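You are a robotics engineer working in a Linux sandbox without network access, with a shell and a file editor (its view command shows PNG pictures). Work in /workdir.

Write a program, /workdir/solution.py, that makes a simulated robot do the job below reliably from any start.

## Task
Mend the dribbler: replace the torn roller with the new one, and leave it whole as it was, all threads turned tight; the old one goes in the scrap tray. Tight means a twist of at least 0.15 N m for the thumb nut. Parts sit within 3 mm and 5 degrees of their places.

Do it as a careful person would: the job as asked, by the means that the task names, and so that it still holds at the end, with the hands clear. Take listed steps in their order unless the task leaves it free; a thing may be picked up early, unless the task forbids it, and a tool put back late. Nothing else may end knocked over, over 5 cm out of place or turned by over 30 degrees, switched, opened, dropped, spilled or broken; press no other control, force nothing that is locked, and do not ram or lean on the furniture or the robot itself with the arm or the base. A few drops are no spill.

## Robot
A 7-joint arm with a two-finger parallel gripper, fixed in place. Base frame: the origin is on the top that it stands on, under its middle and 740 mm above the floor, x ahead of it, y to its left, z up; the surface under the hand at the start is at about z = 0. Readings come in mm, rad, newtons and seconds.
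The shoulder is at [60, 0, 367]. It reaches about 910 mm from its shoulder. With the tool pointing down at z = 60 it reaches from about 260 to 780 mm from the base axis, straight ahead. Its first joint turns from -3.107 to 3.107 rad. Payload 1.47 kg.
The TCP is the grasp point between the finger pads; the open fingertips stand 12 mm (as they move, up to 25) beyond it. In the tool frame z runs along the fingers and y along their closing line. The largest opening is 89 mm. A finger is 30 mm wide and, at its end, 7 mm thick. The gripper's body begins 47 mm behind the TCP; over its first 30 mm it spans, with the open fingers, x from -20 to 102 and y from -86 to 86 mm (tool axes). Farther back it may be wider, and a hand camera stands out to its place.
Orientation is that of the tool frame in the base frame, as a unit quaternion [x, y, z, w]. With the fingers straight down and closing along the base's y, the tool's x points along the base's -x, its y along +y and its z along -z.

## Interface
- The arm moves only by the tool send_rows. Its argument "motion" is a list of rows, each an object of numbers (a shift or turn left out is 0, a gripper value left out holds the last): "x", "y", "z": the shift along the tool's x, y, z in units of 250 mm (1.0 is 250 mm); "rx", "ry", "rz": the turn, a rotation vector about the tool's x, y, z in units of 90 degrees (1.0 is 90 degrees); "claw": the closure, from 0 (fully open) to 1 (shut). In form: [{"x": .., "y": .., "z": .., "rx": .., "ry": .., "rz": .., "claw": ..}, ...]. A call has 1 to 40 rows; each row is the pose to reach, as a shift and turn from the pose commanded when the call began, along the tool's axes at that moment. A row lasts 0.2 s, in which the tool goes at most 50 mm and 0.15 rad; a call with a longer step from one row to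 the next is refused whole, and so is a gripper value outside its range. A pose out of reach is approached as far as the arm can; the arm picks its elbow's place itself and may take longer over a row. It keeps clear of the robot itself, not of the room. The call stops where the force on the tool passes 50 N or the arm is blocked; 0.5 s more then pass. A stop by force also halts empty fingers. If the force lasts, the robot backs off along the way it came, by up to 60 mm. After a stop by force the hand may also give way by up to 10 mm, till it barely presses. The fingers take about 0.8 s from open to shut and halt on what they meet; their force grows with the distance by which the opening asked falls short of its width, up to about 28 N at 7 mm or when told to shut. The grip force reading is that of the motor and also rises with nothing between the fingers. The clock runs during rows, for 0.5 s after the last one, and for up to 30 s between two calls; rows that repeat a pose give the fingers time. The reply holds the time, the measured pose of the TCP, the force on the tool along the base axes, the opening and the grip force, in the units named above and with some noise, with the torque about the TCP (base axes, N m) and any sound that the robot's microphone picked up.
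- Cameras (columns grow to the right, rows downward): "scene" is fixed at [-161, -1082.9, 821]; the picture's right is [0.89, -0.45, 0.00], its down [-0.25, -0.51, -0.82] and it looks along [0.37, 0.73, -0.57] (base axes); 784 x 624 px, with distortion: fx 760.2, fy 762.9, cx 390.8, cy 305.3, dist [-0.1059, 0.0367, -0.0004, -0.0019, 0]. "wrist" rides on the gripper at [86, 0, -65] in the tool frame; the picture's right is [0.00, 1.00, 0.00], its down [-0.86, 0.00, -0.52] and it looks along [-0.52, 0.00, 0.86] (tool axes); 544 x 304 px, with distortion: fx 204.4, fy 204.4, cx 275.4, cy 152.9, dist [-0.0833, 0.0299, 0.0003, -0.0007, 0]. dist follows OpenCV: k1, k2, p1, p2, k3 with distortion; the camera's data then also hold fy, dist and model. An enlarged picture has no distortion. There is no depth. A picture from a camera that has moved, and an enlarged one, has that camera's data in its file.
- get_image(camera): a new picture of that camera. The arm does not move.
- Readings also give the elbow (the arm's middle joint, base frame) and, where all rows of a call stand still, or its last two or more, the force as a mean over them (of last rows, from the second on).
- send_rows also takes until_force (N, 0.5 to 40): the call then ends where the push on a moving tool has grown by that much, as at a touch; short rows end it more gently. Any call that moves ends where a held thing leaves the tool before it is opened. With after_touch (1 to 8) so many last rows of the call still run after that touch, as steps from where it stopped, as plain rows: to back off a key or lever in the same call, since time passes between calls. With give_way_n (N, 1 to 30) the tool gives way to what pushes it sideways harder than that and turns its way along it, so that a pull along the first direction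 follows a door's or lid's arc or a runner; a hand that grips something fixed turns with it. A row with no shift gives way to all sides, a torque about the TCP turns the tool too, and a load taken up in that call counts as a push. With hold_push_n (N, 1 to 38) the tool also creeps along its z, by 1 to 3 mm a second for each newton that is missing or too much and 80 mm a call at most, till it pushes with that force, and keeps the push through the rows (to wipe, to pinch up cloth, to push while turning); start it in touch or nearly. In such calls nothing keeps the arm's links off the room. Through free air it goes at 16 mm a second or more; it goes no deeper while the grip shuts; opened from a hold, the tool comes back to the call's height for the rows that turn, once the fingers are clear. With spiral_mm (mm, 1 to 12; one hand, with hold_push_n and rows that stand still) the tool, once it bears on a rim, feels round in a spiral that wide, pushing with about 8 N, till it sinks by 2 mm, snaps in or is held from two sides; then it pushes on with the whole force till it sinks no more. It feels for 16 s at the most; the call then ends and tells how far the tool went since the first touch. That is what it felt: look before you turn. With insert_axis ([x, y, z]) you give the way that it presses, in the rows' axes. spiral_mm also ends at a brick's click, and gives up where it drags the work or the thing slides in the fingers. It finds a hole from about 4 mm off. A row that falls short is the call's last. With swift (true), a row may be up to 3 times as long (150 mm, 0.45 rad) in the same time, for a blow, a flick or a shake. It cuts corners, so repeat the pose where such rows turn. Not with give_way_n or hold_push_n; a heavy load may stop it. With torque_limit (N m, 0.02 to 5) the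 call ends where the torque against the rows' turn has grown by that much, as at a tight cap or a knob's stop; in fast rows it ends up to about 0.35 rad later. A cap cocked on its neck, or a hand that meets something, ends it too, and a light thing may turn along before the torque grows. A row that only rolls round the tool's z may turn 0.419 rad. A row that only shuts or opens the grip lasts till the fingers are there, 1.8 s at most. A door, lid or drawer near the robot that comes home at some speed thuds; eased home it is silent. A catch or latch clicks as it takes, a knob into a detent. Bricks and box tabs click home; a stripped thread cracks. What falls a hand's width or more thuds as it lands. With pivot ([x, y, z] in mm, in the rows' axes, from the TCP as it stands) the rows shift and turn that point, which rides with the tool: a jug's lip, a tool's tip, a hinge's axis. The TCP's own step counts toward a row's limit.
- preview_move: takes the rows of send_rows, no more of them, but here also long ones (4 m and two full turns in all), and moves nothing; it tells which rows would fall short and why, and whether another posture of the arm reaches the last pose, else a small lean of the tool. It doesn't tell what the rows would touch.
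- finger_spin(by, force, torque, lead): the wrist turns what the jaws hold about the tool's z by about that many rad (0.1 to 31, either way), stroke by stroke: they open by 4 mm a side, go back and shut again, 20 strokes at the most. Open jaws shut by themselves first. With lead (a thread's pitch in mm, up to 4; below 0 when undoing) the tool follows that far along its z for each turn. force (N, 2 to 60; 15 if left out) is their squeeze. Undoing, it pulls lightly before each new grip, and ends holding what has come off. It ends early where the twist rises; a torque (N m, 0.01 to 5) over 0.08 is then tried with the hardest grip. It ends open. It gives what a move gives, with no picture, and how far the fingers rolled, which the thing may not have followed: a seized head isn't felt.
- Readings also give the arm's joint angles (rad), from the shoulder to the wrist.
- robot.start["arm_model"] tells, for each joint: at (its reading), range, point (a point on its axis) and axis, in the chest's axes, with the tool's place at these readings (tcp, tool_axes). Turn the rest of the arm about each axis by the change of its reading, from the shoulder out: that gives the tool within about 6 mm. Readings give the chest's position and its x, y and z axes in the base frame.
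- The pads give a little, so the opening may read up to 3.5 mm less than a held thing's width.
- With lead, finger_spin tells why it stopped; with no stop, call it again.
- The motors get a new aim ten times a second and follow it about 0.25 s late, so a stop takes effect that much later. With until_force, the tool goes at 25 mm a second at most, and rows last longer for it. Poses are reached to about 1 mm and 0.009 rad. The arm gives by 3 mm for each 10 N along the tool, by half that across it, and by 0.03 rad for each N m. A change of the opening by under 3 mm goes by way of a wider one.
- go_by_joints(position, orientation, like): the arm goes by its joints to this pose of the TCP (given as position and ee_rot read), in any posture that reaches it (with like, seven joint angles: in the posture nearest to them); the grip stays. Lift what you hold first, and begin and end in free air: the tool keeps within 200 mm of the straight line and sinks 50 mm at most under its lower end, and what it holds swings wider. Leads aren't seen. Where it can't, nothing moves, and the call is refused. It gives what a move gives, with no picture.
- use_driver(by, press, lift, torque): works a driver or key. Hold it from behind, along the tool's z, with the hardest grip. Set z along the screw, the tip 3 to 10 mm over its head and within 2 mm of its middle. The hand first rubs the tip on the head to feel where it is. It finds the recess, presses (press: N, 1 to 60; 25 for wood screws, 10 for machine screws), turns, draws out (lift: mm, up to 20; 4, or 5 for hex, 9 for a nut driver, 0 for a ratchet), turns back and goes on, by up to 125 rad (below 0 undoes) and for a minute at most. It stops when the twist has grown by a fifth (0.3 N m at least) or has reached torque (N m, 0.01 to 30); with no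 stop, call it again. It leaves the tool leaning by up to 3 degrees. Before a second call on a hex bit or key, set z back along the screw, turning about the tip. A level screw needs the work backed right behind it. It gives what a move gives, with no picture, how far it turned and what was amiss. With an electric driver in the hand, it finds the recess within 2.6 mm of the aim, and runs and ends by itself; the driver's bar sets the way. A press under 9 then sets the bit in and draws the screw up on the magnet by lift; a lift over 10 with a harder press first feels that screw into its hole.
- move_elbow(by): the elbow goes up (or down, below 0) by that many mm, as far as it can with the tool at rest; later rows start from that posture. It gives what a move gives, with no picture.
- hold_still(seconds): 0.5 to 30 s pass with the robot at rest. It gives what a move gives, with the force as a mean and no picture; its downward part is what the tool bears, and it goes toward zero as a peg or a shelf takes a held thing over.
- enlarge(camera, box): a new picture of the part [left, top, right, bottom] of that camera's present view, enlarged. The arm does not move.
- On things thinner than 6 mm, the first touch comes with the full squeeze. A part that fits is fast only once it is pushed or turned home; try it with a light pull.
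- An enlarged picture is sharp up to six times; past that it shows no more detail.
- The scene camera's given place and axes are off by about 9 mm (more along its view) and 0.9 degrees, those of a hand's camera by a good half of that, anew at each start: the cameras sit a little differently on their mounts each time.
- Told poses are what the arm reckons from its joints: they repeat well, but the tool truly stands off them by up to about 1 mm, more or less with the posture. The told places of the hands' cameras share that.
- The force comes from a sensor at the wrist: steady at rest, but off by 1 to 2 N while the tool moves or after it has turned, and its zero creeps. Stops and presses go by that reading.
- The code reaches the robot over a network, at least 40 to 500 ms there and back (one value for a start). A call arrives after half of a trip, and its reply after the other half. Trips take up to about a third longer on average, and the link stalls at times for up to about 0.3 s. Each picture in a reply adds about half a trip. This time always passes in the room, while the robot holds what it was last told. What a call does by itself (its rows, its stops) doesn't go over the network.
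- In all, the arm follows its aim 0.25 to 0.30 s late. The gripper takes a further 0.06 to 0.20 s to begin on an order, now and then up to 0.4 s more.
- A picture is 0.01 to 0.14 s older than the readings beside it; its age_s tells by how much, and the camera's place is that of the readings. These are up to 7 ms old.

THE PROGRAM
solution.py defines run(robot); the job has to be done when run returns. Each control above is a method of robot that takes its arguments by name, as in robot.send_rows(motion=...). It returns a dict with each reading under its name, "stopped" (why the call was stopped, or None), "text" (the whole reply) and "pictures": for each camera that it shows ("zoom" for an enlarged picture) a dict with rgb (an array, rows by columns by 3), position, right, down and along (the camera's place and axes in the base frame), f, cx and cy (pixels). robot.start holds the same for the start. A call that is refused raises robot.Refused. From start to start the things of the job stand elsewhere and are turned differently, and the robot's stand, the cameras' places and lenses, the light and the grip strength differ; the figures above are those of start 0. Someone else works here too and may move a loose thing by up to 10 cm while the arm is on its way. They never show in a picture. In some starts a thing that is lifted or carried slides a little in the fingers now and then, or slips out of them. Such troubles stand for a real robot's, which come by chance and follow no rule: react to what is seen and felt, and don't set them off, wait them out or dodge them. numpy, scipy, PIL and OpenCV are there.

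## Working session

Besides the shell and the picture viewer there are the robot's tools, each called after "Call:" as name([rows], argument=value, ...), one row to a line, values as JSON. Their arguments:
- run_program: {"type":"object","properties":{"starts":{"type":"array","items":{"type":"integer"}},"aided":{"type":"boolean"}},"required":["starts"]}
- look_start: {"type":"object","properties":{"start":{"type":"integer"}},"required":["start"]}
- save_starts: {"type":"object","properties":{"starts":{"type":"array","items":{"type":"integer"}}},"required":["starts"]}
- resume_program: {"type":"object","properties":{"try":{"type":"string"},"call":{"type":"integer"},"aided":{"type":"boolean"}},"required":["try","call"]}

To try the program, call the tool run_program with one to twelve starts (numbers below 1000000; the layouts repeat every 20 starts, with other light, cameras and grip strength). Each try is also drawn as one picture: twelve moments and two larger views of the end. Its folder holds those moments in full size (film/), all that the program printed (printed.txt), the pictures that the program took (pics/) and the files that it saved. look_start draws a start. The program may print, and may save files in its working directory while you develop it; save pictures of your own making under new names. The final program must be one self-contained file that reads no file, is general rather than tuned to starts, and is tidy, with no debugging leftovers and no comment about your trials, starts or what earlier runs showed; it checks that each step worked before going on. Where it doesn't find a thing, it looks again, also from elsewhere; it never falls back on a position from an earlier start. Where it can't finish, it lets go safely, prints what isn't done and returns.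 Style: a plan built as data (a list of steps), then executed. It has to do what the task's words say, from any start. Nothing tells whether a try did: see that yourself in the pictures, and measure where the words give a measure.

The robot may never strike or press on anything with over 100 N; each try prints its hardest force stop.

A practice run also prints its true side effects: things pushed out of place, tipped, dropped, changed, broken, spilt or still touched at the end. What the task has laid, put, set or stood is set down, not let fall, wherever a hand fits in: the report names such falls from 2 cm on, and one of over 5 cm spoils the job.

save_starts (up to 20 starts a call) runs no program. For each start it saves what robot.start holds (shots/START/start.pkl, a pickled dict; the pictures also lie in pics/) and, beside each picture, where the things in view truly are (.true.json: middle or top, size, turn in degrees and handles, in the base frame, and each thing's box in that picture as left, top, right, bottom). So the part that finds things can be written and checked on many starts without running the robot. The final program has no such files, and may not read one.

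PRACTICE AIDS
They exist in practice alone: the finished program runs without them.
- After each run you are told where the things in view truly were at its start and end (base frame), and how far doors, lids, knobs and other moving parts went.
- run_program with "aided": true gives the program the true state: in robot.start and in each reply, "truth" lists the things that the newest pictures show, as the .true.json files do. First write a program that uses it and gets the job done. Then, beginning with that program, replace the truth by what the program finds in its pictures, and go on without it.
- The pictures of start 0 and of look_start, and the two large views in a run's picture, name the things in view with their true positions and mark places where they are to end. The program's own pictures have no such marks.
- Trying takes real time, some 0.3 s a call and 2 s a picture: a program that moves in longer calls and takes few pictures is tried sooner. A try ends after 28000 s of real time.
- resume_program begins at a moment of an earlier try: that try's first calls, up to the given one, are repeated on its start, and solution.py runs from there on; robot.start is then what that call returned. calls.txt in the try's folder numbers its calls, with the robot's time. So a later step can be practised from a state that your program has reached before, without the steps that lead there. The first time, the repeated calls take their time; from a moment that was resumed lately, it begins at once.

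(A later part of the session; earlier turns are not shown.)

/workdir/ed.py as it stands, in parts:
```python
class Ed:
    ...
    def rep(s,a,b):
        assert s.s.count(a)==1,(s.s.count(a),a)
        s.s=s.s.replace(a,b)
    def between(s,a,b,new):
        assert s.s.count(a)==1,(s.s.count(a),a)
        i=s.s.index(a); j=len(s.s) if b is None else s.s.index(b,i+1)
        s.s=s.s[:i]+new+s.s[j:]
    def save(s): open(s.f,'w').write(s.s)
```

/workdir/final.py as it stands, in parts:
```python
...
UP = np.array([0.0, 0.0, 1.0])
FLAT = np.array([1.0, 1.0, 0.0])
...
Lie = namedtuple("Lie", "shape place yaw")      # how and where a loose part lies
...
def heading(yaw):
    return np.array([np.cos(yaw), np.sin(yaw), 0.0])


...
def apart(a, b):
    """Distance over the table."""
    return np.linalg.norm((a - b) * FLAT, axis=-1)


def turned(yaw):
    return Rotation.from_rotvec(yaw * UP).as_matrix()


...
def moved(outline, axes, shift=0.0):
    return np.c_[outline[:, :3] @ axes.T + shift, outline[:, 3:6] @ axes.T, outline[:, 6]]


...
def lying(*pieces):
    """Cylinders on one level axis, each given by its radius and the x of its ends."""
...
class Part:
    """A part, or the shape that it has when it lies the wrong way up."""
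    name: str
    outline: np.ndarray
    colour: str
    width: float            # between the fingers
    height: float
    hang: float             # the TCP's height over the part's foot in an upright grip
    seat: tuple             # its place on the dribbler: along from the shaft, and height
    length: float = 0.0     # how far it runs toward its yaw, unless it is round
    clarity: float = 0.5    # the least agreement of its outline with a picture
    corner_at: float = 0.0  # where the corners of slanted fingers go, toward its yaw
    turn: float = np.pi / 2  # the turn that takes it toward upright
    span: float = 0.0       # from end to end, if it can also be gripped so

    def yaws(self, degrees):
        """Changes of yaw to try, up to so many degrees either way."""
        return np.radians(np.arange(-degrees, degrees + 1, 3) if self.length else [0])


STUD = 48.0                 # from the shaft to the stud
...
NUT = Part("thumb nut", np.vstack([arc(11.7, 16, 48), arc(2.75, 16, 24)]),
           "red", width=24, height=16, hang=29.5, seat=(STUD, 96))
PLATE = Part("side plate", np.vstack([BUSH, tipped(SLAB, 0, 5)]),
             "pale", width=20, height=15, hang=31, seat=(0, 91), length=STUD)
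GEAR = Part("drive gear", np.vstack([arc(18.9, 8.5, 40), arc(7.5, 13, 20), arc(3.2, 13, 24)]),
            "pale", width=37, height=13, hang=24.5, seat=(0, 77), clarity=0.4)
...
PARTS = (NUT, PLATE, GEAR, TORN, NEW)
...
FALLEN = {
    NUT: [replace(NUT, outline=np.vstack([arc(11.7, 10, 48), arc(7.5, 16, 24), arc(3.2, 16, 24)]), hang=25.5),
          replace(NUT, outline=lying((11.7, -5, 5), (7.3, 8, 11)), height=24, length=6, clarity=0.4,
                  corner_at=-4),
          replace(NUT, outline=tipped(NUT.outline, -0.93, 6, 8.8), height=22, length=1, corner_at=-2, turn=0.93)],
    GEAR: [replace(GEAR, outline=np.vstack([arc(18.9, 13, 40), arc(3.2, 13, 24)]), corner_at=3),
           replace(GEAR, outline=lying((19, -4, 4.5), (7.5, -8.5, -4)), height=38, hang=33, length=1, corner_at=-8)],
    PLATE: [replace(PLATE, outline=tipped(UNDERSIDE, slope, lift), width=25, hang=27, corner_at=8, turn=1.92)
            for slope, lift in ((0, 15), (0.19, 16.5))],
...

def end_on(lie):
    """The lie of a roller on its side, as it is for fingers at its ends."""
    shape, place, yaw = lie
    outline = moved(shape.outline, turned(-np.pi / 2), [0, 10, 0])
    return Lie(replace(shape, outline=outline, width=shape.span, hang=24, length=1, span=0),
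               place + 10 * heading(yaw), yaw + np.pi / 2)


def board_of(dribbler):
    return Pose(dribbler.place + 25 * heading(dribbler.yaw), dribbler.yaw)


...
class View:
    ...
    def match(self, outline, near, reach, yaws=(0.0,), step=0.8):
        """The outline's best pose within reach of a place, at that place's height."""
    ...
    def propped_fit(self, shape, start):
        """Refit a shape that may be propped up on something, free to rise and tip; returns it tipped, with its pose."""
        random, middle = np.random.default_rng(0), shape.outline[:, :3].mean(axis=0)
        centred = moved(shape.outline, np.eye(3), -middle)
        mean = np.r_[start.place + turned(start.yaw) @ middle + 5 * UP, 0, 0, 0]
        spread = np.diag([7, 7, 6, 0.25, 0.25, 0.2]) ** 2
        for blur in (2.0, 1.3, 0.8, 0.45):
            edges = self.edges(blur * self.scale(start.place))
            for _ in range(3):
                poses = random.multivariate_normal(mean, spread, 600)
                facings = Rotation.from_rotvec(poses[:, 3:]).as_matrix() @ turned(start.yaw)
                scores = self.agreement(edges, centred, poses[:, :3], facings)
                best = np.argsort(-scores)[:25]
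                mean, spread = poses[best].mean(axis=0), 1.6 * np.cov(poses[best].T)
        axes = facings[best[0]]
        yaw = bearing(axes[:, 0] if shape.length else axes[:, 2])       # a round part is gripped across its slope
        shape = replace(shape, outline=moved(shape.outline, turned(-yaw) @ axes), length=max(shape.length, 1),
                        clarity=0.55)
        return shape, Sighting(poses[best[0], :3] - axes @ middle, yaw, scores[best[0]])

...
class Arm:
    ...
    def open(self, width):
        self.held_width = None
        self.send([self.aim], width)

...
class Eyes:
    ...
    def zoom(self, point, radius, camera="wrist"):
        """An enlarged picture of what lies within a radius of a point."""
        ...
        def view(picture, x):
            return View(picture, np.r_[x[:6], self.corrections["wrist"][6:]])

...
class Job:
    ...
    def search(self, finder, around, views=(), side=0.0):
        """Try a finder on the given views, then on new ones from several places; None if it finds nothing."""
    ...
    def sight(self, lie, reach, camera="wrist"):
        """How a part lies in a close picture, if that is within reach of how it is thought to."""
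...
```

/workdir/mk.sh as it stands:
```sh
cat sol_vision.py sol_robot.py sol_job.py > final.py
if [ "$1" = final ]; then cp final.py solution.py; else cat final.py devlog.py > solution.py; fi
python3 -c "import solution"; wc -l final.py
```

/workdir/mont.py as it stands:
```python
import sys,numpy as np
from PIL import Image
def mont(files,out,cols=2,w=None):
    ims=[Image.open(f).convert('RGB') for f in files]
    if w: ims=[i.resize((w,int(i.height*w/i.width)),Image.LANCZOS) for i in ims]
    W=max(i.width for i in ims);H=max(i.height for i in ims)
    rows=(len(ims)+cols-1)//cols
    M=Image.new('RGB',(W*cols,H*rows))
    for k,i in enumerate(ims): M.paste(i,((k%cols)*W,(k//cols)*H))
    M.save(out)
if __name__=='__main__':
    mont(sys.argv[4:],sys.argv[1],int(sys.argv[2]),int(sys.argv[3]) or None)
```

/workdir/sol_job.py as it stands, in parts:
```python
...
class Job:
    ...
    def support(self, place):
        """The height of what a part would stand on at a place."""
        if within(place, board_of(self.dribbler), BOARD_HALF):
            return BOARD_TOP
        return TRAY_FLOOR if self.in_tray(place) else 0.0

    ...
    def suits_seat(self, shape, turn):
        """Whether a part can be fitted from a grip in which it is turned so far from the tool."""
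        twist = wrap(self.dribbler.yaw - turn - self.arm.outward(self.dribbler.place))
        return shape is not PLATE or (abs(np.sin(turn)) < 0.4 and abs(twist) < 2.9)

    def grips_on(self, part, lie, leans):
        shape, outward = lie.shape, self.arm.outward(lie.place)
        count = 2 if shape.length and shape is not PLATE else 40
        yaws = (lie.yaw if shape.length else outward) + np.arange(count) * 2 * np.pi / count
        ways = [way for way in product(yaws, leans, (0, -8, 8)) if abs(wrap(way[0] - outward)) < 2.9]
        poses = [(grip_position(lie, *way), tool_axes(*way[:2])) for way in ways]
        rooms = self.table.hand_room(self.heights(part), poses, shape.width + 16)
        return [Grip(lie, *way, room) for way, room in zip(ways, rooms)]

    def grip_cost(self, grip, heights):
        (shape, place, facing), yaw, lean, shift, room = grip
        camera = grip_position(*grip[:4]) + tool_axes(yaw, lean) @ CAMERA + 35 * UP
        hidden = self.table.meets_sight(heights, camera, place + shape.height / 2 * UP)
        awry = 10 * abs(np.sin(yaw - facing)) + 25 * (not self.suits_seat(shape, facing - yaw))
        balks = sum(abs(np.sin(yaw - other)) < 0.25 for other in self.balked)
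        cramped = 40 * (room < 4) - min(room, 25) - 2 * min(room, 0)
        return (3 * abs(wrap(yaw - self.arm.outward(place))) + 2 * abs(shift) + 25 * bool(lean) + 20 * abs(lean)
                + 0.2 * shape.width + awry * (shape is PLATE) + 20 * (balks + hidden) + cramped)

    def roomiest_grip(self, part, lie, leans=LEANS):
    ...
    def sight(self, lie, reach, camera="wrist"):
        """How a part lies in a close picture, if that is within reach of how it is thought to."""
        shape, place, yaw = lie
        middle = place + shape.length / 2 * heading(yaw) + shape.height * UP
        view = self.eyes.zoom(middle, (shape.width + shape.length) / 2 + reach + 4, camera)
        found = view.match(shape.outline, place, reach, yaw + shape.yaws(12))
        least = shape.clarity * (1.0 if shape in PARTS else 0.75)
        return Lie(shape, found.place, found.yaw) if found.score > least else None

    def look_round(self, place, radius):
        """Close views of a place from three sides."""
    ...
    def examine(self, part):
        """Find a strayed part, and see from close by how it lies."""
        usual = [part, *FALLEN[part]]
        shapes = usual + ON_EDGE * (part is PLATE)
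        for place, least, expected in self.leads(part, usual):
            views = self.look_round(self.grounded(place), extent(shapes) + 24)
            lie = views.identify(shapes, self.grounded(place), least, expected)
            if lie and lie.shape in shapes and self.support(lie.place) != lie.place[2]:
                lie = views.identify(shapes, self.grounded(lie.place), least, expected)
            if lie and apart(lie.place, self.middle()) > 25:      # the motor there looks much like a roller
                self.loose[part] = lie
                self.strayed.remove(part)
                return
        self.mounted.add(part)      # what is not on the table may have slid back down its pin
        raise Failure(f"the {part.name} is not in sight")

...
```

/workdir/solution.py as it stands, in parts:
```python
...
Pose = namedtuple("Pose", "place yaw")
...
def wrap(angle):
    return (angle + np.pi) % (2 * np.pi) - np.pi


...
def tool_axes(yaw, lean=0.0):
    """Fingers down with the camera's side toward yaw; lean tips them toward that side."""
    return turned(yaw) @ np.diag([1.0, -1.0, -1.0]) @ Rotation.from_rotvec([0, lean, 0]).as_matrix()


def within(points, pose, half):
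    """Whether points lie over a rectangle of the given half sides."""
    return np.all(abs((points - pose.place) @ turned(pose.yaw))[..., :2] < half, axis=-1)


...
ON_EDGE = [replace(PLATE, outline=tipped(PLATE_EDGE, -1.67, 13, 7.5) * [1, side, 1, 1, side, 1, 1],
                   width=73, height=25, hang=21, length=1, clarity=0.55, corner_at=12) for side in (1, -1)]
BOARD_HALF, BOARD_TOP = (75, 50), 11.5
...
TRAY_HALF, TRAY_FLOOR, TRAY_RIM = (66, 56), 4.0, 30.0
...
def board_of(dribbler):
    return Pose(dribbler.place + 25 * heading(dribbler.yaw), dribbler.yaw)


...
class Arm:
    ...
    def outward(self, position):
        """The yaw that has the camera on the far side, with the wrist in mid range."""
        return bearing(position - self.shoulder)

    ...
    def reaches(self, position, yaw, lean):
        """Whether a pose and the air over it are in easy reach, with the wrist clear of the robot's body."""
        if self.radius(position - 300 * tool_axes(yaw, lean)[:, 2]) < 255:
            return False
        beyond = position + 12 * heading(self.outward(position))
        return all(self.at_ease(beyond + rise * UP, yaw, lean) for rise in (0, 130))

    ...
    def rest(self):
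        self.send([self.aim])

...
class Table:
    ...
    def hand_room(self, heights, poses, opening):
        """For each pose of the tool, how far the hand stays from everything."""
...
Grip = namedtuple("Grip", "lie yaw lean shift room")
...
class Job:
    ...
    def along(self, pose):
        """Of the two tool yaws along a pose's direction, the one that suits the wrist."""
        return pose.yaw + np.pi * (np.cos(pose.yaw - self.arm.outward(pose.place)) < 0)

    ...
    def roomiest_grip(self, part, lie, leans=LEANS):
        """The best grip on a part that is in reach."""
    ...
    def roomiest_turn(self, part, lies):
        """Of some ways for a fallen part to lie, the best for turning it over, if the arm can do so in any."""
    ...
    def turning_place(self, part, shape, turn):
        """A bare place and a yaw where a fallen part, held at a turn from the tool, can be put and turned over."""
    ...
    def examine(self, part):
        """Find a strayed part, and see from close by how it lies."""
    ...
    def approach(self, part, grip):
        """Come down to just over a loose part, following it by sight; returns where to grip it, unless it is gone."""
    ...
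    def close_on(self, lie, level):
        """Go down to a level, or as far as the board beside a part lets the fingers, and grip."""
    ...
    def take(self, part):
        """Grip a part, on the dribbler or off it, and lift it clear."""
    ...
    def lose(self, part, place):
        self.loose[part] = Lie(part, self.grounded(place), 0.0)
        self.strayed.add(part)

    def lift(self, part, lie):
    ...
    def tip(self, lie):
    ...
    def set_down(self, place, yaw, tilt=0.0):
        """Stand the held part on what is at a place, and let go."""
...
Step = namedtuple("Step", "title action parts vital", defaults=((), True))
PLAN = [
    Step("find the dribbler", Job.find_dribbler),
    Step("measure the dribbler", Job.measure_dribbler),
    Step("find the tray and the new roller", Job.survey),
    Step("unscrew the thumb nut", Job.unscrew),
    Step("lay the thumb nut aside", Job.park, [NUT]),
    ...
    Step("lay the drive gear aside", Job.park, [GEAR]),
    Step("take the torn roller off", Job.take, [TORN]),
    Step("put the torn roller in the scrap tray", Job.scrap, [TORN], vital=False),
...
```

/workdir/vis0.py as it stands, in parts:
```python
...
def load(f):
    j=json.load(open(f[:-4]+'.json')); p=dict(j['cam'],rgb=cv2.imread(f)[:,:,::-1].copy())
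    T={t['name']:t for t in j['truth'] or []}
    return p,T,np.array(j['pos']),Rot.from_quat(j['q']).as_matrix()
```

```bash
cd /workdir && cat tri.py; sed -n 1,25p shp.py; ls runs/036_start581/*sight*.png | head -40 | xargs -n1 basename
```

```text
import glob,json,re,pickle,numpy as np
from final import *
from shp import view,PARTS
def triples(pats):
    out=[]
    for d in sorted(sum([glob.glob(p) for p in pats],[])):
        fs=sorted(glob.glob(d+'/p*look_round.zoom.png'),key=lambda f:int(re.search(r'/p(\d+)_',f).group(1)))
        M={}
        for l in open(d+'/match.txt'):
            m=re.match(r'(\d+) (\d+) near \[(.*?)\]',l); M.setdefault(int(m[1]),(int(m[2]),np.array(m[3].split(),float)))
        ns=[int(re.search(r'/p(\d+)_',f).group(1)) for f in fs]
        seen=set()
        for i,n in enumerate(ns):
            if n not in M or i<2: continue
            size,near=M[n]; T={t['name']:t for f in fs[i-2:i+1] for t in json.load(open(f[:-4]+'.json'))['truth'] or [] if 'centre' in t}
            cand=[p for p in PARTS.values() if len(p.outline)==size]
            if len(cand)>1: cand=[TORN if 'scrap' in fs[i] or 'spoil' in fs[i] else NEW]
            p=cand[0]; t=T.get(p.name)
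            key=(p.name,tuple(np.round(near/4)),t and tuple(t['centre']))
            if key in seen: continue
            seen.add(key)
            out.append(dict(d=d,n=n,files=fs[i-2:i+1],part=p.name,near=near,truth=t,dist=t and float(apart(np.array(t['centre'],float),near))))
    return out
if __name__=='__main__':
    R=triples(['runs/02[789]_*','runs/03[02]_*']); pickle.dump(R,open('tri.pkl','wb'))
    import collections
    print(len(R),collections.Counter((r['part'],r['truth']['tilt'] if r['dist'] is not None and r['dist']<45 else None) for r in R))
import sys,glob,json,cv2,numpy as np
import final as F
from vis0 import load
def view(f):
    p,T,pos,ax=load(f); j=json.load(open(f[:-4]+'.json'))
    return F.View(p,np.array(j['fix'])),T
def draw(v,outline,place,yaw,img,col=(0,255,0),k=2):
    ax=F.turned(yaw); pts,ways=outline[:,:3]@ax.T,outline[:,3:6]@ax.T
    aside=np.cross(ways,place+pts-v.position); pts=pts+outline[:,6:]*aside/np.linalg.norm(aside,axis=1,keepdims=True)
    for u in v.project(place+pts): cv2.circle(img,(int(round((u[0]+.5)*k)),int(round((u[1]+.5)*k))),2,col,-1)
PARTS={p.name.split()[0]:p for p in (F.NUT,F.PLATE,F.GEAR,F.TORN,F.NEW)}
if __name__=='__main__':
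    d=sys.argv[1]; ims=[]
    for a in sys.argv[2:]:
        n,name,idx=a.split(':'); f=glob.glob(f'runs/{d}/p{int(n):03d}*png')[0]
        v,T=view(f); part=PARTS[name]; c=np.array(T[part.name]['centre'],float); shapes=[part]+F.FALLEN[part]
        R=[v.match(s.outline,c*F.FLAT,30 if part is F.PLATE else 14,F.ALL_ROUND if s.length else [0.],1.3) for s in shapes]
        print(n,name,idx,c,[round(float(r.score),2) for r in R],np.round(R[int(idx)].place-c,1)[:2],round(np.degrees(R[int(idx)].yaw)))
        img=cv2.resize(v.picture['rgb'][:,:,::-1],None,fx=2,fy=2,interpolation=cv2.INTER_CUBIC)
        draw(v,shapes[int(idx)].outline,R[int(idx)].place,R[int(idx)].yaw,img)
        w=img.shape[1]; ims.append(cv2.resize(img[:,w//2-img.shape[0]//2-20:w//2+img.shape[0]//2+20],(520,490)))
    while len(ims)%3: ims.append(ims[0]*0)
    cv2.imwrite('m.png',np.vstack([np.hstack(ims[i:i+3]) for i in range(0,len(ims),3)]))
p133_park.take.take_loose.approach.sight.zoom.png
p135_park.take.take_loose.approach.sight.zoom.png
p139_park.take.take_loose.sight.zoom.png
p177_park.take.take_loose.approach.sight.zoom.png
p179_park.take.take_loose.approach.sight.zoom.png
p183_park.take.take_loose.sight.zoom.png
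p221_park.take.take_loose.approach.sight.zoom.png
p223_park.take.take_loose.approach.sight.zoom.png
p227_park.take.take_loose.sight.zoom.png
p234_park.sight.zoom.png
p270_park.take.take_loose.clear_around.park.take.take_loose.approach.sight.zoom.png
p272_park.take.take_loose.clear_around.park.take.take_loose.approach.sight.zoom.png
p276_park.take.take_loose.clear_around.park.take.take_loose.sight.zoom.png
p283_park.take.take_loose.clear_around.park.sight.zoom.png
p294_park.take.take_loose.approach.sight.zoom.png
p296_park.take.take_loose.approach.sight.zoom.png
p300_park.take.take_loose.sight.zoom.png
p341_park.take.take_loose.approach.sight.zoom.png
p343_park.take.take_loose.approach.sight.zoom.png
p347_park.take.take_loose.sight.zoom.png
p354_park.sight.zoom.png
p390_park.take.take_loose.approach.sight.zoom.png
p392_park.take.take_loose.approach.sight.zoom.png
p396_park.take.take_loose.sight.zoom.png
p403_park.sight.zoom.png
p440_scrap.take.take_loose.clear_around.park.take.take_loose.approach.sight.zoom.png
p442_scrap.take.take_loose.clear_around.park.take.take_loose.approach.sight.zoom.png
p446_scrap.take.take_loose.clear_around.park.take.take_loose.sight.zoom.png
p453_scrap.take.take_loose.clear_around.park.sight.zoom.png
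p466_scrap.take.take_loose.approach.sight.zoom.png
p468_scrap.take.take_loose.approach.sight.zoom.png
p483_scrap.take.take_loose.approach.sight.zoom.png
p485_scrap.take.take_loose.approach.sight.zoom.png
p490_scrap.take.take_loose.sight.zoom.png
p528_scrap.take.take_loose.approach.sight.zoom.png
p530_scrap.take.take_loose.approach.sight.zoom.png
p534_scrap.take.take_loose.sight.zoom.png
p547_drop.take.take_loose.approach.sight.zoom.png
p549_drop.take.take_loose.approach.sight.zoom.png
p553_drop.take.take_loose.sight.zoom.png
```

```bash
cd /workdir && cat > updown.py <<'EOF'
import glob,json,re,pickle,numpy as np,collections
from multiprocessing import Pool
from final import *
from shp import view
def one(d):
    out=[]; M={}
    try:
        for l in open(d+'/match.txt'):
            m=re.match(r'(\d+) (\d+) near \[(.*?)\] d \[(.*?)\].*q (.*)',l)
            if m: M.setdefault(int(m[1]),(int(m[2]),np.array(m[3].split(),float),np.array(m[4].split(),float),float(m[5])))
    except FileNotFoundError: return out
    for f in sorted(glob.glob(d+'/p*sight.zoom.png')):
        n=int(re.search(r'/p(\d+)_',f).group(1))
        if n not in M: continue
        size,near,dd,q=M[n]
        j=json.load(open(f[:-4]+'.json')); T={t['name']:t for t in j['truth'] or [] if 'centre' in t}
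        for part in (NUT,GEAR):
            t=T.get(part.name)
            if not t or 'tilt' not in t or t['tilt'] not in (0,180): continue
            c=np.array(t['centre'],float)
            if apart(c,near)>12 or size not in (len(part.outline),len(FALLEN[part][0].outline)): continue
            v,_=view(f); place=c*FLAT+near[2]*UP
            if t['tilt']==180 and size==len(part.outline) and part is NUT: pass
            a=v.match(part.outline,place,6); b=v.match(FALLEN[part][0].outline,a.place,7)
            kind='hold' if 'check_hold' in f else 'app' if 'approach' in f else 'park' if 'park.sight' in f else 'grip'
            out.append((part.name,t['tilt'],kind,float(a.score),float(b.score),float(apart(v.position,place)/(v.position[2]-place[2]-16)),f))
    return out
if __name__=='__main__':
    R=sum(Pool(4).map(one,sorted(glob.glob('runs/02[4-9]_*')+glob.glob('runs/03[0-8]_*'))),[])
    pickle.dump(R,open('updown.pkl','wb'))
    G=collections.defaultdict(list)
    for r in R: G[r[:3]].append(r[3:5])
    for k in sorted(G):
        A=np.array(G[k]); p=lambda x:np.percentile(x,[0,5,50,95,100]).round(2)
        print(k,len(A),'up',p(A[:,0]),'inv',p(A[:,1]),'inv-up',p(A[:,1]-A[:,0]))
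EOF
time python3 updown.py
```

```text
('drive gear', 0, 'app') 215 up [0.65 0.7  0.76 0.81 0.85] inv [0.33 0.42 0.53 0.68 0.83] inv-up [-0.43 -0.34 -0.22 -0.1   0.04]
('drive gear', 0, 'grip') 106 up [0.57 0.62 0.7  0.76 0.77] inv [0.31 0.34 0.39 0.44 0.46] inv-up [-0.42 -0.38 -0.31 -0.24 -0.17]
('drive gear', 0, 'hold') 51 up [0.44 0.5  0.57 0.65 0.69] inv [0.33 0.34 0.38 0.47 0.49] inv-up [-0.27 -0.25 -0.19 -0.11 -0.08]
('drive gear', 0, 'park') 63 up [0.7  0.72 0.75 0.8  0.84] inv [0.38 0.43 0.48 0.52 0.61] inv-up [-0.38 -0.34 -0.27 -0.22 -0.13]
('drive gear', 180, 'app') 30 up [0.29 0.3  0.41 0.5  0.53] inv [0.76 0.78 0.81 0.83 0.83] inv-up [0.3  0.31 0.39 0.52 0.52]
('drive gear', 180, 'grip') 12 up [0.26 0.27 0.31 0.34 0.35] inv [0.66 0.67 0.7  0.73 0.74] inv-up [0.36 0.36 0.4  0.43 0.43]
('drive gear', 180, 'park') 1 up [0.3 0.3 0.3 0.3 0.3] inv [0.85 0.85 0.85 0.85 0.85] inv-up [0.55 0.55 0.55 0.55 0.55]
('thumb nut', 0, 'app') 186 up [0.84 0.94 0.94 0.95 0.96] inv [0.35 0.41 0.45 0.5  0.53] inv-up [-0.6  -0.54 -0.49 -0.44 -0.42]
('thumb nut', 0, 'grip') 42 up [0.86 0.91 0.93 0.95 0.95] inv [0.29 0.32 0.37 0.4  0.41] inv-up [-0.64 -0.6  -0.56 -0.52 -0.51]
('thumb nut', 0, 'hold') 22 up [0.65 0.68 0.72 0.77 0.9 ] inv [0.22 0.24 0.27 0.33 0.35] inv-up [-0.55 -0.54 -0.47 -0.39 -0.31]
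('thumb nut', 0, 'park') 65 up [0.93 0.94 0.95 0.96 0.96] inv [0.39 0.41 0.44 0.48 0.52] inv-up [-0.56 -0.53 -0.5  -0.47 -0.44]
('thumb nut', 180, 'app') 42 up [0.46 0.55 0.62 0.69 0.86] inv [0.68 0.79 0.84 0.87 0.88] inv-up [-0.09  0.15  0.21  0.29  0.41]
('thumb nut', 180, 'grip') 16 up [0.3  0.37 0.51 0.55 0.57] inv [0.48 0.68 0.8  0.83 0.84] inv-up [0.18 0.23 0.28 0.41 0.41]
real	0m46.973s
user	1m20.804s
sys	0m11.284s
```

```bash
cd /workdir && ls runs/041_start766/pics/*.png | xargs -n1 basename | tr '\n' ' '; python3 mont.py /tmp/a.png 5 380 $(ls runs/041_start766/pics/*.png | sed -n '15,19p;28,57p')
```

```text
000_scene.png 000_wrist.png 002_scene.png 003_zoom.png 009_wrist.png 012_wrist.png 015_wrist.png 016_zoom.png 019_zoom.png 023_zoom.png 027_zoom.png 031_zoom.png 034_wrist.png 035_zoom.png 137_zoom.png 152_zoom.png 167_zoom.png 177_wrist.png 186_wrist.png 188_zoom.png 190_zoom.png 195_zoom.png 199_zoom.png 207_zoom.png 209_zoom.png 213_zoom.png 218_zoom.png 225_zoom.png 228_zoom.png 231_zoom.png 233_zoom.png 235_zoom.png 238_zoom.png 240_zoom.png 247_zoom.png 250_zoom.png 252_zoom.png 256_zoom.png 258_zoom.png 262_zoom.png 271_zoom.png 275_zoom.png 277_zoom.png 280_zoom.png 283_zoom.png 286_zoom.png 290_zoom.png 295_zoom.png 304_zoom.png 306_zoom.png 310_zoom.png 314_zoom.png 393_zoom.png 394_zoom.png 
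```

View /tmp/a.png

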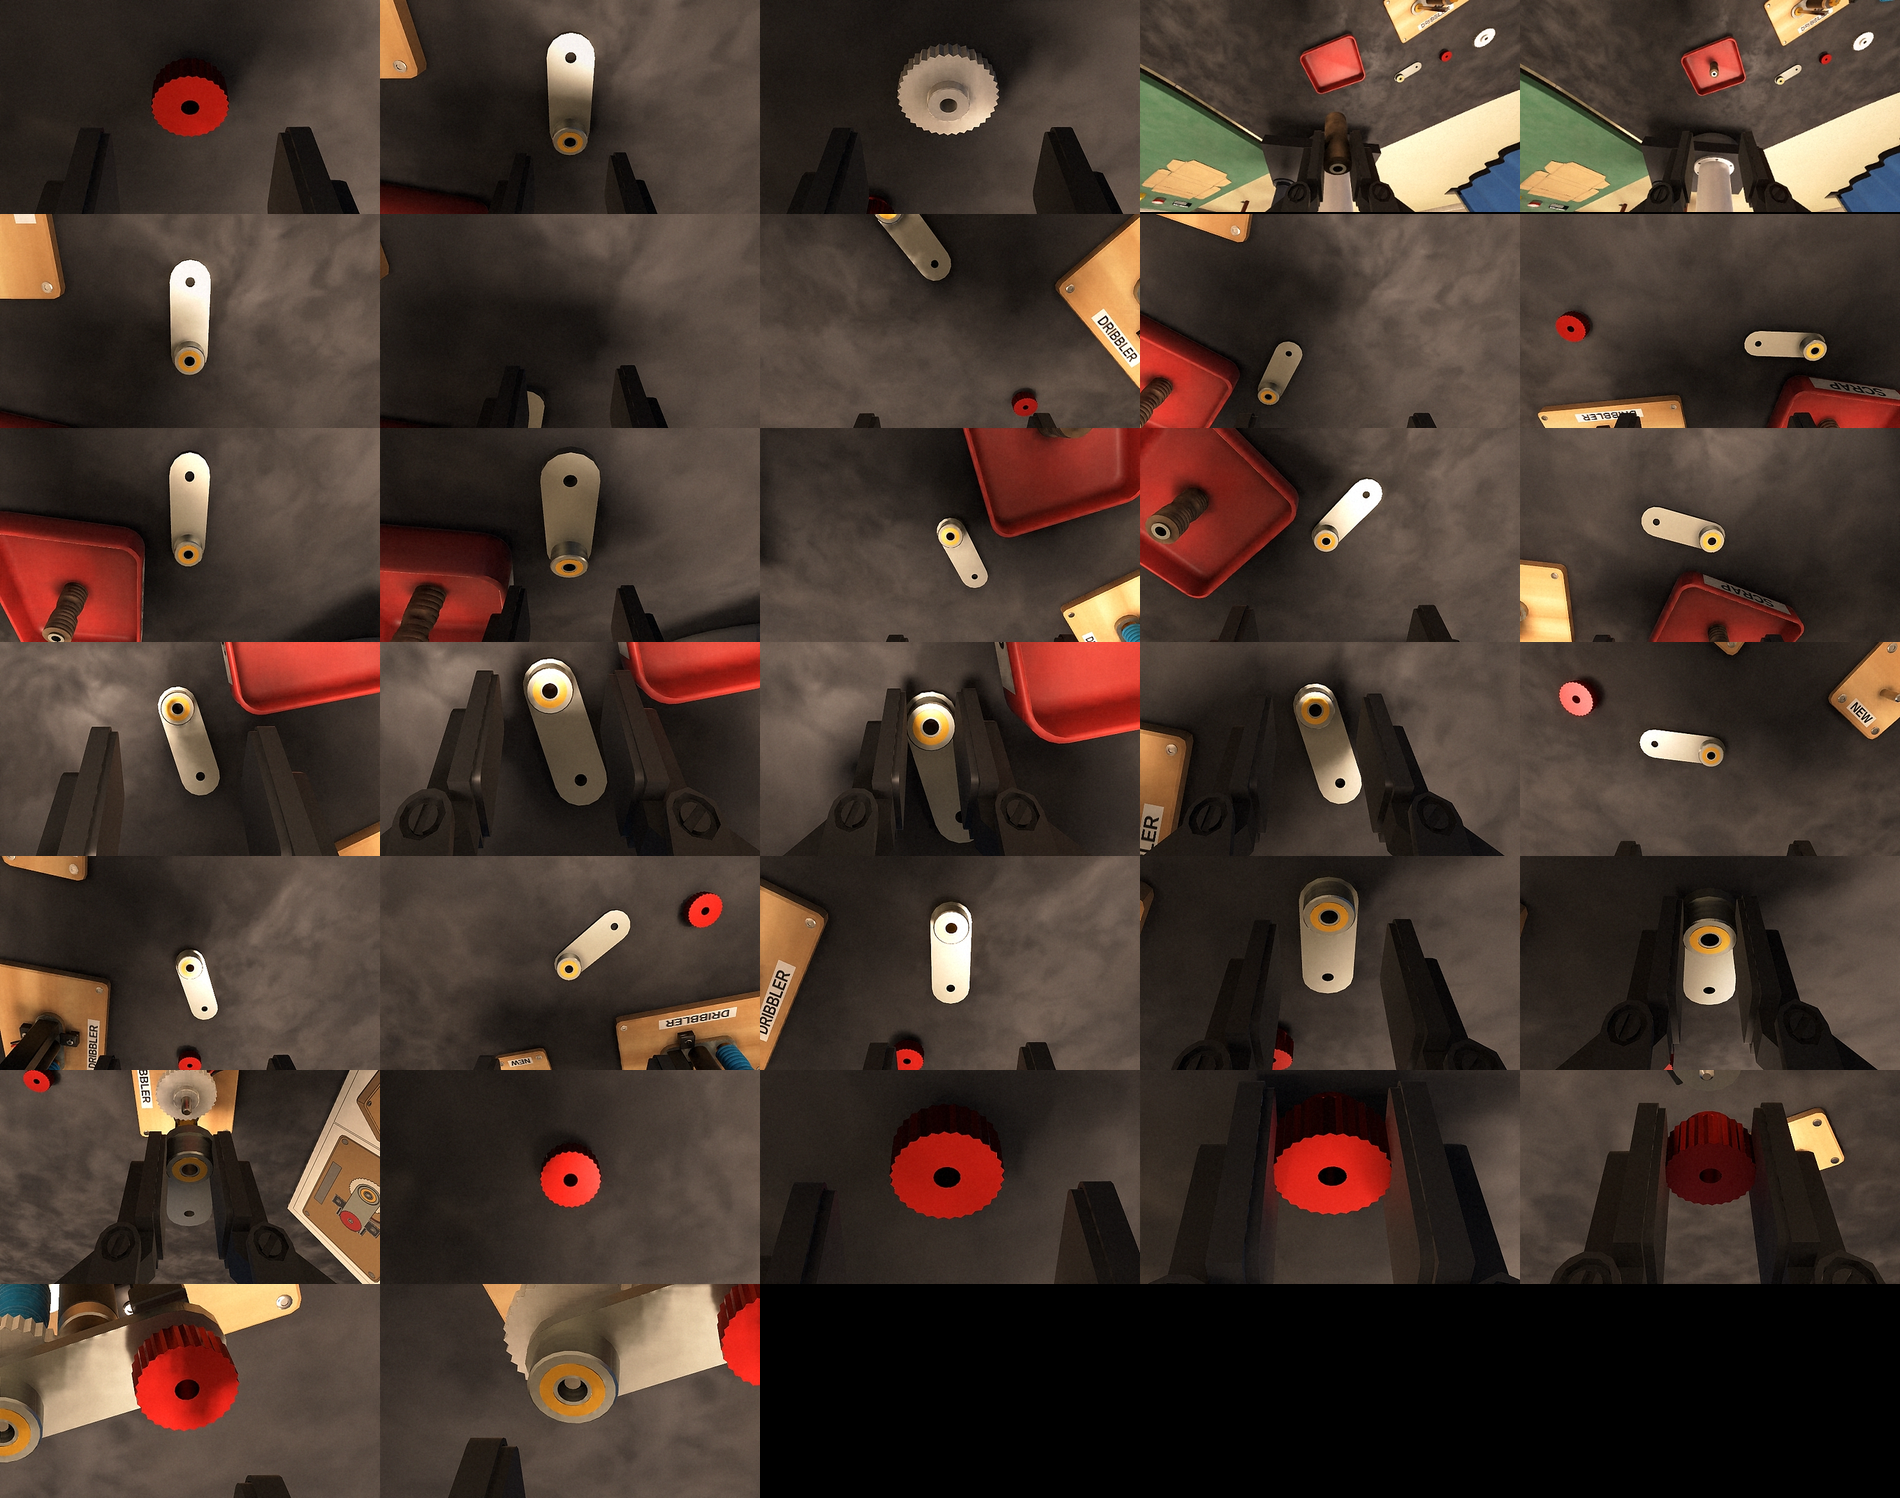

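```bash
cd /workdir && mkdir -p bak/c11 && cp sol_*.py bak/c11/ && cat > e27.py <<'EOF'
from ed import Ed
v = Ed("sol_vision.py")
v.rep('''    span: float = 0.0       # from end to end, if it can also be gripped so
''', '''    span: float = 0.0       # from end to end, if it can also be gripped so
    skew: float = 0.35      # how far askew the fingers may close on it, unless it is round
''')
v.rep('''"red", width=24, height=16, hang=29.5, seat=(STUD, 96))''', '''"red", width=24, height=16, hang=29.5, seat=(STUD, 96), skew=1.0)''')
v.rep('''                  corner_at=-4),
''', '''                  corner_at=-4, span=16),
''')
v.rep('''           replace(GEAR, outline=lying((19, -4, 4.5), (7.5, -8.5, -4)), height=38, hang=33, length=1, corner_at=-8)],
''', '''           replace(GEAR, outline=lying((19, -4, 4.5), (7.5, -8.5, -4)), height=38, hang=33, length=1, corner_at=-8,
                   span=13)],
''')
v.between('def end_on(lie):', 'def board_of', '''def end_on(lie):
    """The lie of a round part on its side, as it is for fingers at its ends."""
    shape, place, yaw = lie
    middle = (shape.outline[:, 0].min() + shape.outline[:, 0].max()) / 2
    outline = moved(shape.outline, turned(-np.pi / 2), [0, middle, 0])
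    return Lie(replace(shape, outline=outline, width=shape.span, hang=shape.hang - 2, length=1, span=0, skew=0.2),
               place + middle * heading(yaw), yaw + np.pi / 2)


''')
v.rep('''length=max(shape.length, 1),
                        clarity=0.55)''', '''length=max(shape.length, 1),
                        clarity=0.55)''')
v.save()
j = Ed("sol_job.py")
j.rep('''        count = 2 if shape.length and shape is not PLATE else 40
        yaws = (lie.yaw if shape.length else outward) + np.arange(count) * 2 * np.pi / count
''', '''        yaws = (lie.yaw if shape.length else outward) + np.arange(40) * np.pi / 20
        if shape.length and shape is not PLATE:     # the plate is held by its round bush
            yaws = yaws[abs(np.sin(yaws - lie.yaw)) < np.sin(shape.skew)]
''')
j.rep('''        awry = 10 * abs(np.sin(yaw - facing)) + 25 * (not self.suits_seat(shape, facing - yaw))
''', '''        askew = abs(np.sin(yaw - facing)) * (10 if shape is PLATE else 60 * bool(shape.length))
''')
j.rep('''                + 0.2 * shape.width + awry * (shape is PLATE) + 20 * (balks + hidden) + cramped)
''', '''                + 0.2 * shape.width + askew + 25 * (not self.suits_seat(shape, facing - yaw))
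                + 20 * (balks + hidden) + cramped)
''')
j.rep('''        least = shape.clarity * (1.0 if shape in PARTS else 0.75)
''', '''        least = shape.clarity * (1.0 if shape in PARTS else 0.75)
        if shape in (NUT, GEAR):        # these look much the same upside down
            least = max(least, view.match(FALLEN[shape][0].outline, found.place, 7).score - 0.1)
''')
j.rep('''            if lie and lie.shape in shapes and self.support(lie.place) != lie.place[2]:
''', '''            if lie and lie.shape in shapes:     # judge it again around its own place, at the level there
''')
j.save()
EOF
cat ed.py; python3 e27.py && sh mk.sh final && awk 'length>120' final.py | wc -l && grep -n "def board_of" -B12 -A3 final.py && cat devtest2.py devdrop.py
```

```text
class Ed:
    def __init__(s,f): s.f=f; s.s=open(f).read()
    def rep(s,a,b):
        assert s.s.count(a)==1,(s.s.count(a),a)
        s.s=s.s.replace(a,b)
    def between(s,a,b,new):
        assert s.s.count(a)==1,(s.s.count(a),a)
        i=s.s.index(a); j=len(s.s) if b is None else s.s.index(b,i+1)
        s.s=s.s[:i]+new+s.s[j:]
    def save(s): open(s.f,'w').write(s.s)
1579 final.py
0
177-                    + [line([x, 0, 0], LEAFLET_TOP + [x, 0, 0], 24) for x in (-LEAFLET_HALF, LEAFLET_HALF)])
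178-
179-
180-def end_on(lie):
181-    """The lie of a round part on its side, as it is for fingers at its ends."""
182-    shape, place, yaw = lie
183-    middle = (shape.outline[:, 0].min() + shape.outline[:, 0].max()) / 2
184-    outline = moved(shape.outline, turned(-np.pi / 2), [0, middle, 0])
185-    return Lie(replace(shape, outline=outline, width=shape.span, hang=shape.hang - 2, length=1, span=0, skew=0.2),
186-               place + middle * heading(yaw), yaw + np.pi / 2)
187-
188-
189:def board_of(dribbler):
190-    return Pose(dribbler.place + 25 * heading(dribbler.yaw), dribbler.yaw)
191-
192-

# ---- test: lay parts in awkward places, then let the program cope
def true_of(job,part):
    job.arm.rest()
    return [(t['tilt'],[int(x) for x in (np.array(t['centre'])-job.dribbler.place)@turned(job.dribbler.yaw)]) for t in job.arm.robot.last['truth'] or [] if t['name']==part.name]
def awkward(job, part):
    rng=np.random.default_rng(int(abs(job.dribbler.place[0])*1000)+job.arm.robot.n); a=job.arm
    job.take(part)
    _, p, yaw = job.turning_place(part, FALLEN[part][-1],0.)
    if part is PLATE:
        want=job.along(Pose(p,yaw+np.pi/2)); job.set_down(p-24*heading(want+job.hold.turn),want)
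        job.tip(Lie(replace(ON_EDGE[0],corner_at=2),p,yaw))
    else:
        job.set_down(p, yaw)
        job.travel(p,yaw,0,36); a.move(a.aim[0],lean=SLANT); a.move(p+145*UP-16*tool_axes(yaw,SLANT)[:,2]); a.to_height(45)
        a.grip(20); a.to_height(90); a.move(a.aim[0],lean=SLANT-np.pi/2); a.feel_to(15,4); a.open(36); a.to_height(155); a.move(a.aim[0],lean=0)
        job.lose(part,p); job.examine(part); e=end_on(job.loose[part])
        pos=job.approach(part,Grip(e,job.along(Pose(e.place,e.yaw)),0.,8,0)); job.close_on(e,pos[2]); job.lift(part,job.loose[part])
        for _ in range(99):
            if (part is TORN)==(int(abs(job.dribbler.place[0]))%2==0):
                y=job.dribbler.yaw+np.pi+rng.uniform(-1,1); q=job.dribbler.place+rng.uniform(25,36)*heading(y)+BOARD_TOP*UP
            else:
                k=rng.integers(4); y=job.tray.yaw+k*np.pi/2; q=job.tray.place+(TRAY_HALF[k%2]+12)*heading(y)+rng.uniform(-25,25)*heading(y+np.pi/2)
                if within(q,board_of(job.dribbler),np.add(BOARD_HALF,30)): continue
            pose=(q+8*heading(y)+24*UP,tool_axes(y))
            if a.reaches(pose[0],y,0.) and (q[2]>0 or job.table.hand_room(job.table.fixed,[pose],72)[0]>8): break
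        job.set_down(q,y)
    print('\nPUT',part.name,true_of(job,part),a.robot.n,end='; ')
    job.lose(part, job.middle()+np.r_[np.random.uniform(-60,60,2),0])
_ex=Job.examine
def _e(s,part):
    _ex(s,part); l=s.loose[part]; al=[part]+FALLEN[part]+ON_EDGE
    print('ex',al.index(l.shape) if l.shape in al else 'P',[t[0] for t in true_of(s,part)],s.arm.robot.n,end='; ')
Job.examine=_e
_ap=Job.approach
def _a(s,part,g):
    if g.lie.shape is not part: print('w%d l%.2f s%d r%d'%(g.lie.shape.width,g.lean,g.shift,g.room),end=' ')
    return _ap(s,part,g)
Job.approach=_a
def once(part):
    done=[]
    def f(job):
        if not done:
            done.append(1); awkward(job,part)
    return Step('put '+part.name,f)
def before(title,step): PLAN.insert([p[0] for p in PLAN].index(title),step)
before("put the torn roller in the scrap tray",once(TORN))
before("fit the new roller",once(NEW))
before("fit the side plate",once(PLATE))
del PLAN[[p[0] for p in PLAN].index("start the thumb nut on its thread"):]

# ---- test: let parts fall on purpose, then let the program cope
def true_of(job,part):
    job.arm.rest()
    return [(t['tilt'],[int(x) for x in (np.array(t['centre'])-board_of(job.dribbler).place)@turned(job.dribbler.yaw)]) for t in job.arm.robot.last['truth'] or [] if t['name']==part.name]
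def drop(job,part):
    rng=np.random.default_rng(int(abs(job.dribbler.place[0])*1000)+job.arm.robot.n)
    a=job.arm; job.take(part); start=a.aim[0]
    goal=job.seat(part).place if apart(start,job.middle())>60 else job.tray.place if part is TORN else job.free_spot(part)
    goal=goal*FLAT+start[2]*UP; way=(goal-start)/np.linalg.norm(goal-start)
    a.move(start+rng.uniform(0.15,0.8)*(goal-start),a.outward(goal)+rng.uniform(-1,1),rng.uniform(-0.3,0.4))
    a.held_width=None
    a.move(a.aim[0]+way*rng.uniform(30,100),opening=part.width+14,step=rng.uniform(15,35))
    a.move(a.aim[0],lean=0.)
    job.hold=None; job.lose(part,a.position)
    print('\nDROP',part.name.split()[0],'n',a.robot.n,true_of(job,part),end='; ')
_ex=Job.examine
def _e(s,part):
    _ex(s,part); l=s.loose[part]
    al=[part]+FALLEN[part]+ON_EDGE
    print('ex',al.index(l.shape) if l.shape in al else 'P',[t[0] for t in true_of(s,part)],s.arm.robot.n,end='; ')
Job.examine=_e
def once(part):
    done=[]
    def f(job):
        if not done:
            done.append(1); drop(job,part)
    return Step('drop '+part.name,f)
def before(title,step): PLAN.insert([p[0] for p in PLAN].index(title),step)
before("lay the thumb nut aside",once(NUT))
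before("lay the side plate aside",once(PLATE))
before("lay the drive gear aside",once(GEAR))
before("put the torn roller in the scrap tray",once(TORN))
before("fit the new roller",once(NEW))
before("fit the drive gear",once(GEAR))
before("fit the side plate",once(PLATE))
before("start the thumb nut on its thread",once(NUT))
```

```bash
cd /workdir && cat > devtest3.py <<'EOF'

# ---- test: nut and gear on their sides against the tray, and upside down off the centre of the view
def true_of(job,part):
    job.arm.rest()
    return [(t['tilt'],[int(x) for x in (np.array(t['centre'])-job.tray.place)@turned(job.tray.yaw)]) for t in job.arm.robot.last['truth'] or [] if t['name']==part.name]
def on_side(job,part):
    job.take(part)
    _,p,yaw=job.turning_place(part,FALLEN[part][1],0.)
    job.set_down(p,yaw); job.tip(Lie(replace(part,corner_at=4,length=6),p,yaw)); job.lose(part,p); job.examine(part)
def by_tray(job,part,ang):
    rng=np.random.default_rng(int(abs(job.dribbler.place[0])*1000)+job.arm.robot.n); a=job.arm
    on_side(job,part); l=job.loose[part]
    if not l.shape.span: print('not on side'); return
    e=end_on(l) if abs(ang)<0.8 else l
    hy=job.along(Pose(e.place,e.yaw))
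    pos=job.approach(part,Grip(e,hy,0.,-8,0)); job.close_on(e,pos[2]); job.lift(part,job.loose[part])
    for _ in range(199):
        k=rng.integers(4); y=job.tray.yaw+k*np.pi/2; q=job.tray.place+(TRAY_HALF[k%2]+part.width/2+(1 if ang==0 else 6))*heading(y)+rng.uniform(-25,25)*heading(y+np.pi/2)
        y+=np.pi+(ang if abs(ang)<0.8 else ang-np.sign(ang)*np.pi/2)
        if within(q,board_of(job.dribbler),np.add(BOARD_HALF,30)) or abs(wrap(y-a.outward(q)))>2.8: continue
        pose=(q-8*heading(y)+24*UP,tool_axes(y))
        if a.reaches(pose[0],y,0.) and job.table.hand_room(job.table.fixed,[pose],40)[0]>8: break
    job.set_down(q,y)
    print('\nPUT',part.name,ang,true_of(job,part),a.robot.n,end='; ')
    job.lose(part, q+27*heading(rng.uniform(0,7)))
def inverted(job,part):
    rng=np.random.default_rng(job.arm.robot.n)
    on_side(job,part); l=job.loose[part]
    if not l.shape.span: print('not on side'); return
    lie=job.roomiest_turn(part,[Lie(replace(l.shape,corner_at=4),l.place,l.yaw+np.pi)])
    if not lie:
        g=job.roomiest_grip(part,l); pos=job.approach(part,g); job.close_on(g.lie,pos[2]); job.lift(part,job.loose[part])
        t=l.yaw+np.pi-g.yaw; _,spot,yaw=job.turning_place(part,l.shape,t); job.set_down(spot,yaw-t); lie=Lie(replace(l.shape,corner_at=4),spot,yaw)
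    job.tip(lie)
    print('\nINV',part.name,true_of(job,part),job.arm.robot.n,end='; ')
    c=[t['centre'] for t in job.arm.robot.last['truth'] or [] if t['name']==part.name]
    job.lose(part,(np.array(c[0],float) if c else lie.place)+27*heading(rng.uniform(0,7)))
_ex=Job.examine
def _e(s,part):
    _ex(s,part); l=s.loose[part]; al=[part]+FALLEN[part]+ON_EDGE
    print('ex',al.index(l.shape) if l.shape in al else 'P',[t[0] for t in true_of(s,part)],s.arm.robot.n,end='; ')
Job.examine=_e
_ap=Job.approach
def _a(s,part,g):
    if g.lie.shape is not part: print('w%d k%d l%.2f s%d r%d'%(g.lie.shape.width,np.degrees(np.arcsin(np.sin(g.yaw-g.lie.yaw))),g.lean,g.shift,g.room),end=' ')
    return _ap(s,part,g)
Job.approach=_a
def once(fn,part,*args):
    done=[]
    def f(job):
        if not done:
            done.append(1); fn(job,part,*args)
    return [Step('put '+part.name,f),Step('get '+part.name,Job.park,[part])]
i=[p[0] for p in PLAN].index("take the torn roller off")
PLAN[i:]=once(by_tray,NUT,0)+once(by_tray,NUT,0.6)+once(inverted,NUT)+once(by_tray,GEAR,0)
EOF
sh mk.sh && cat devtest3.py >> solution.py
```

```text
1579 final.py
```

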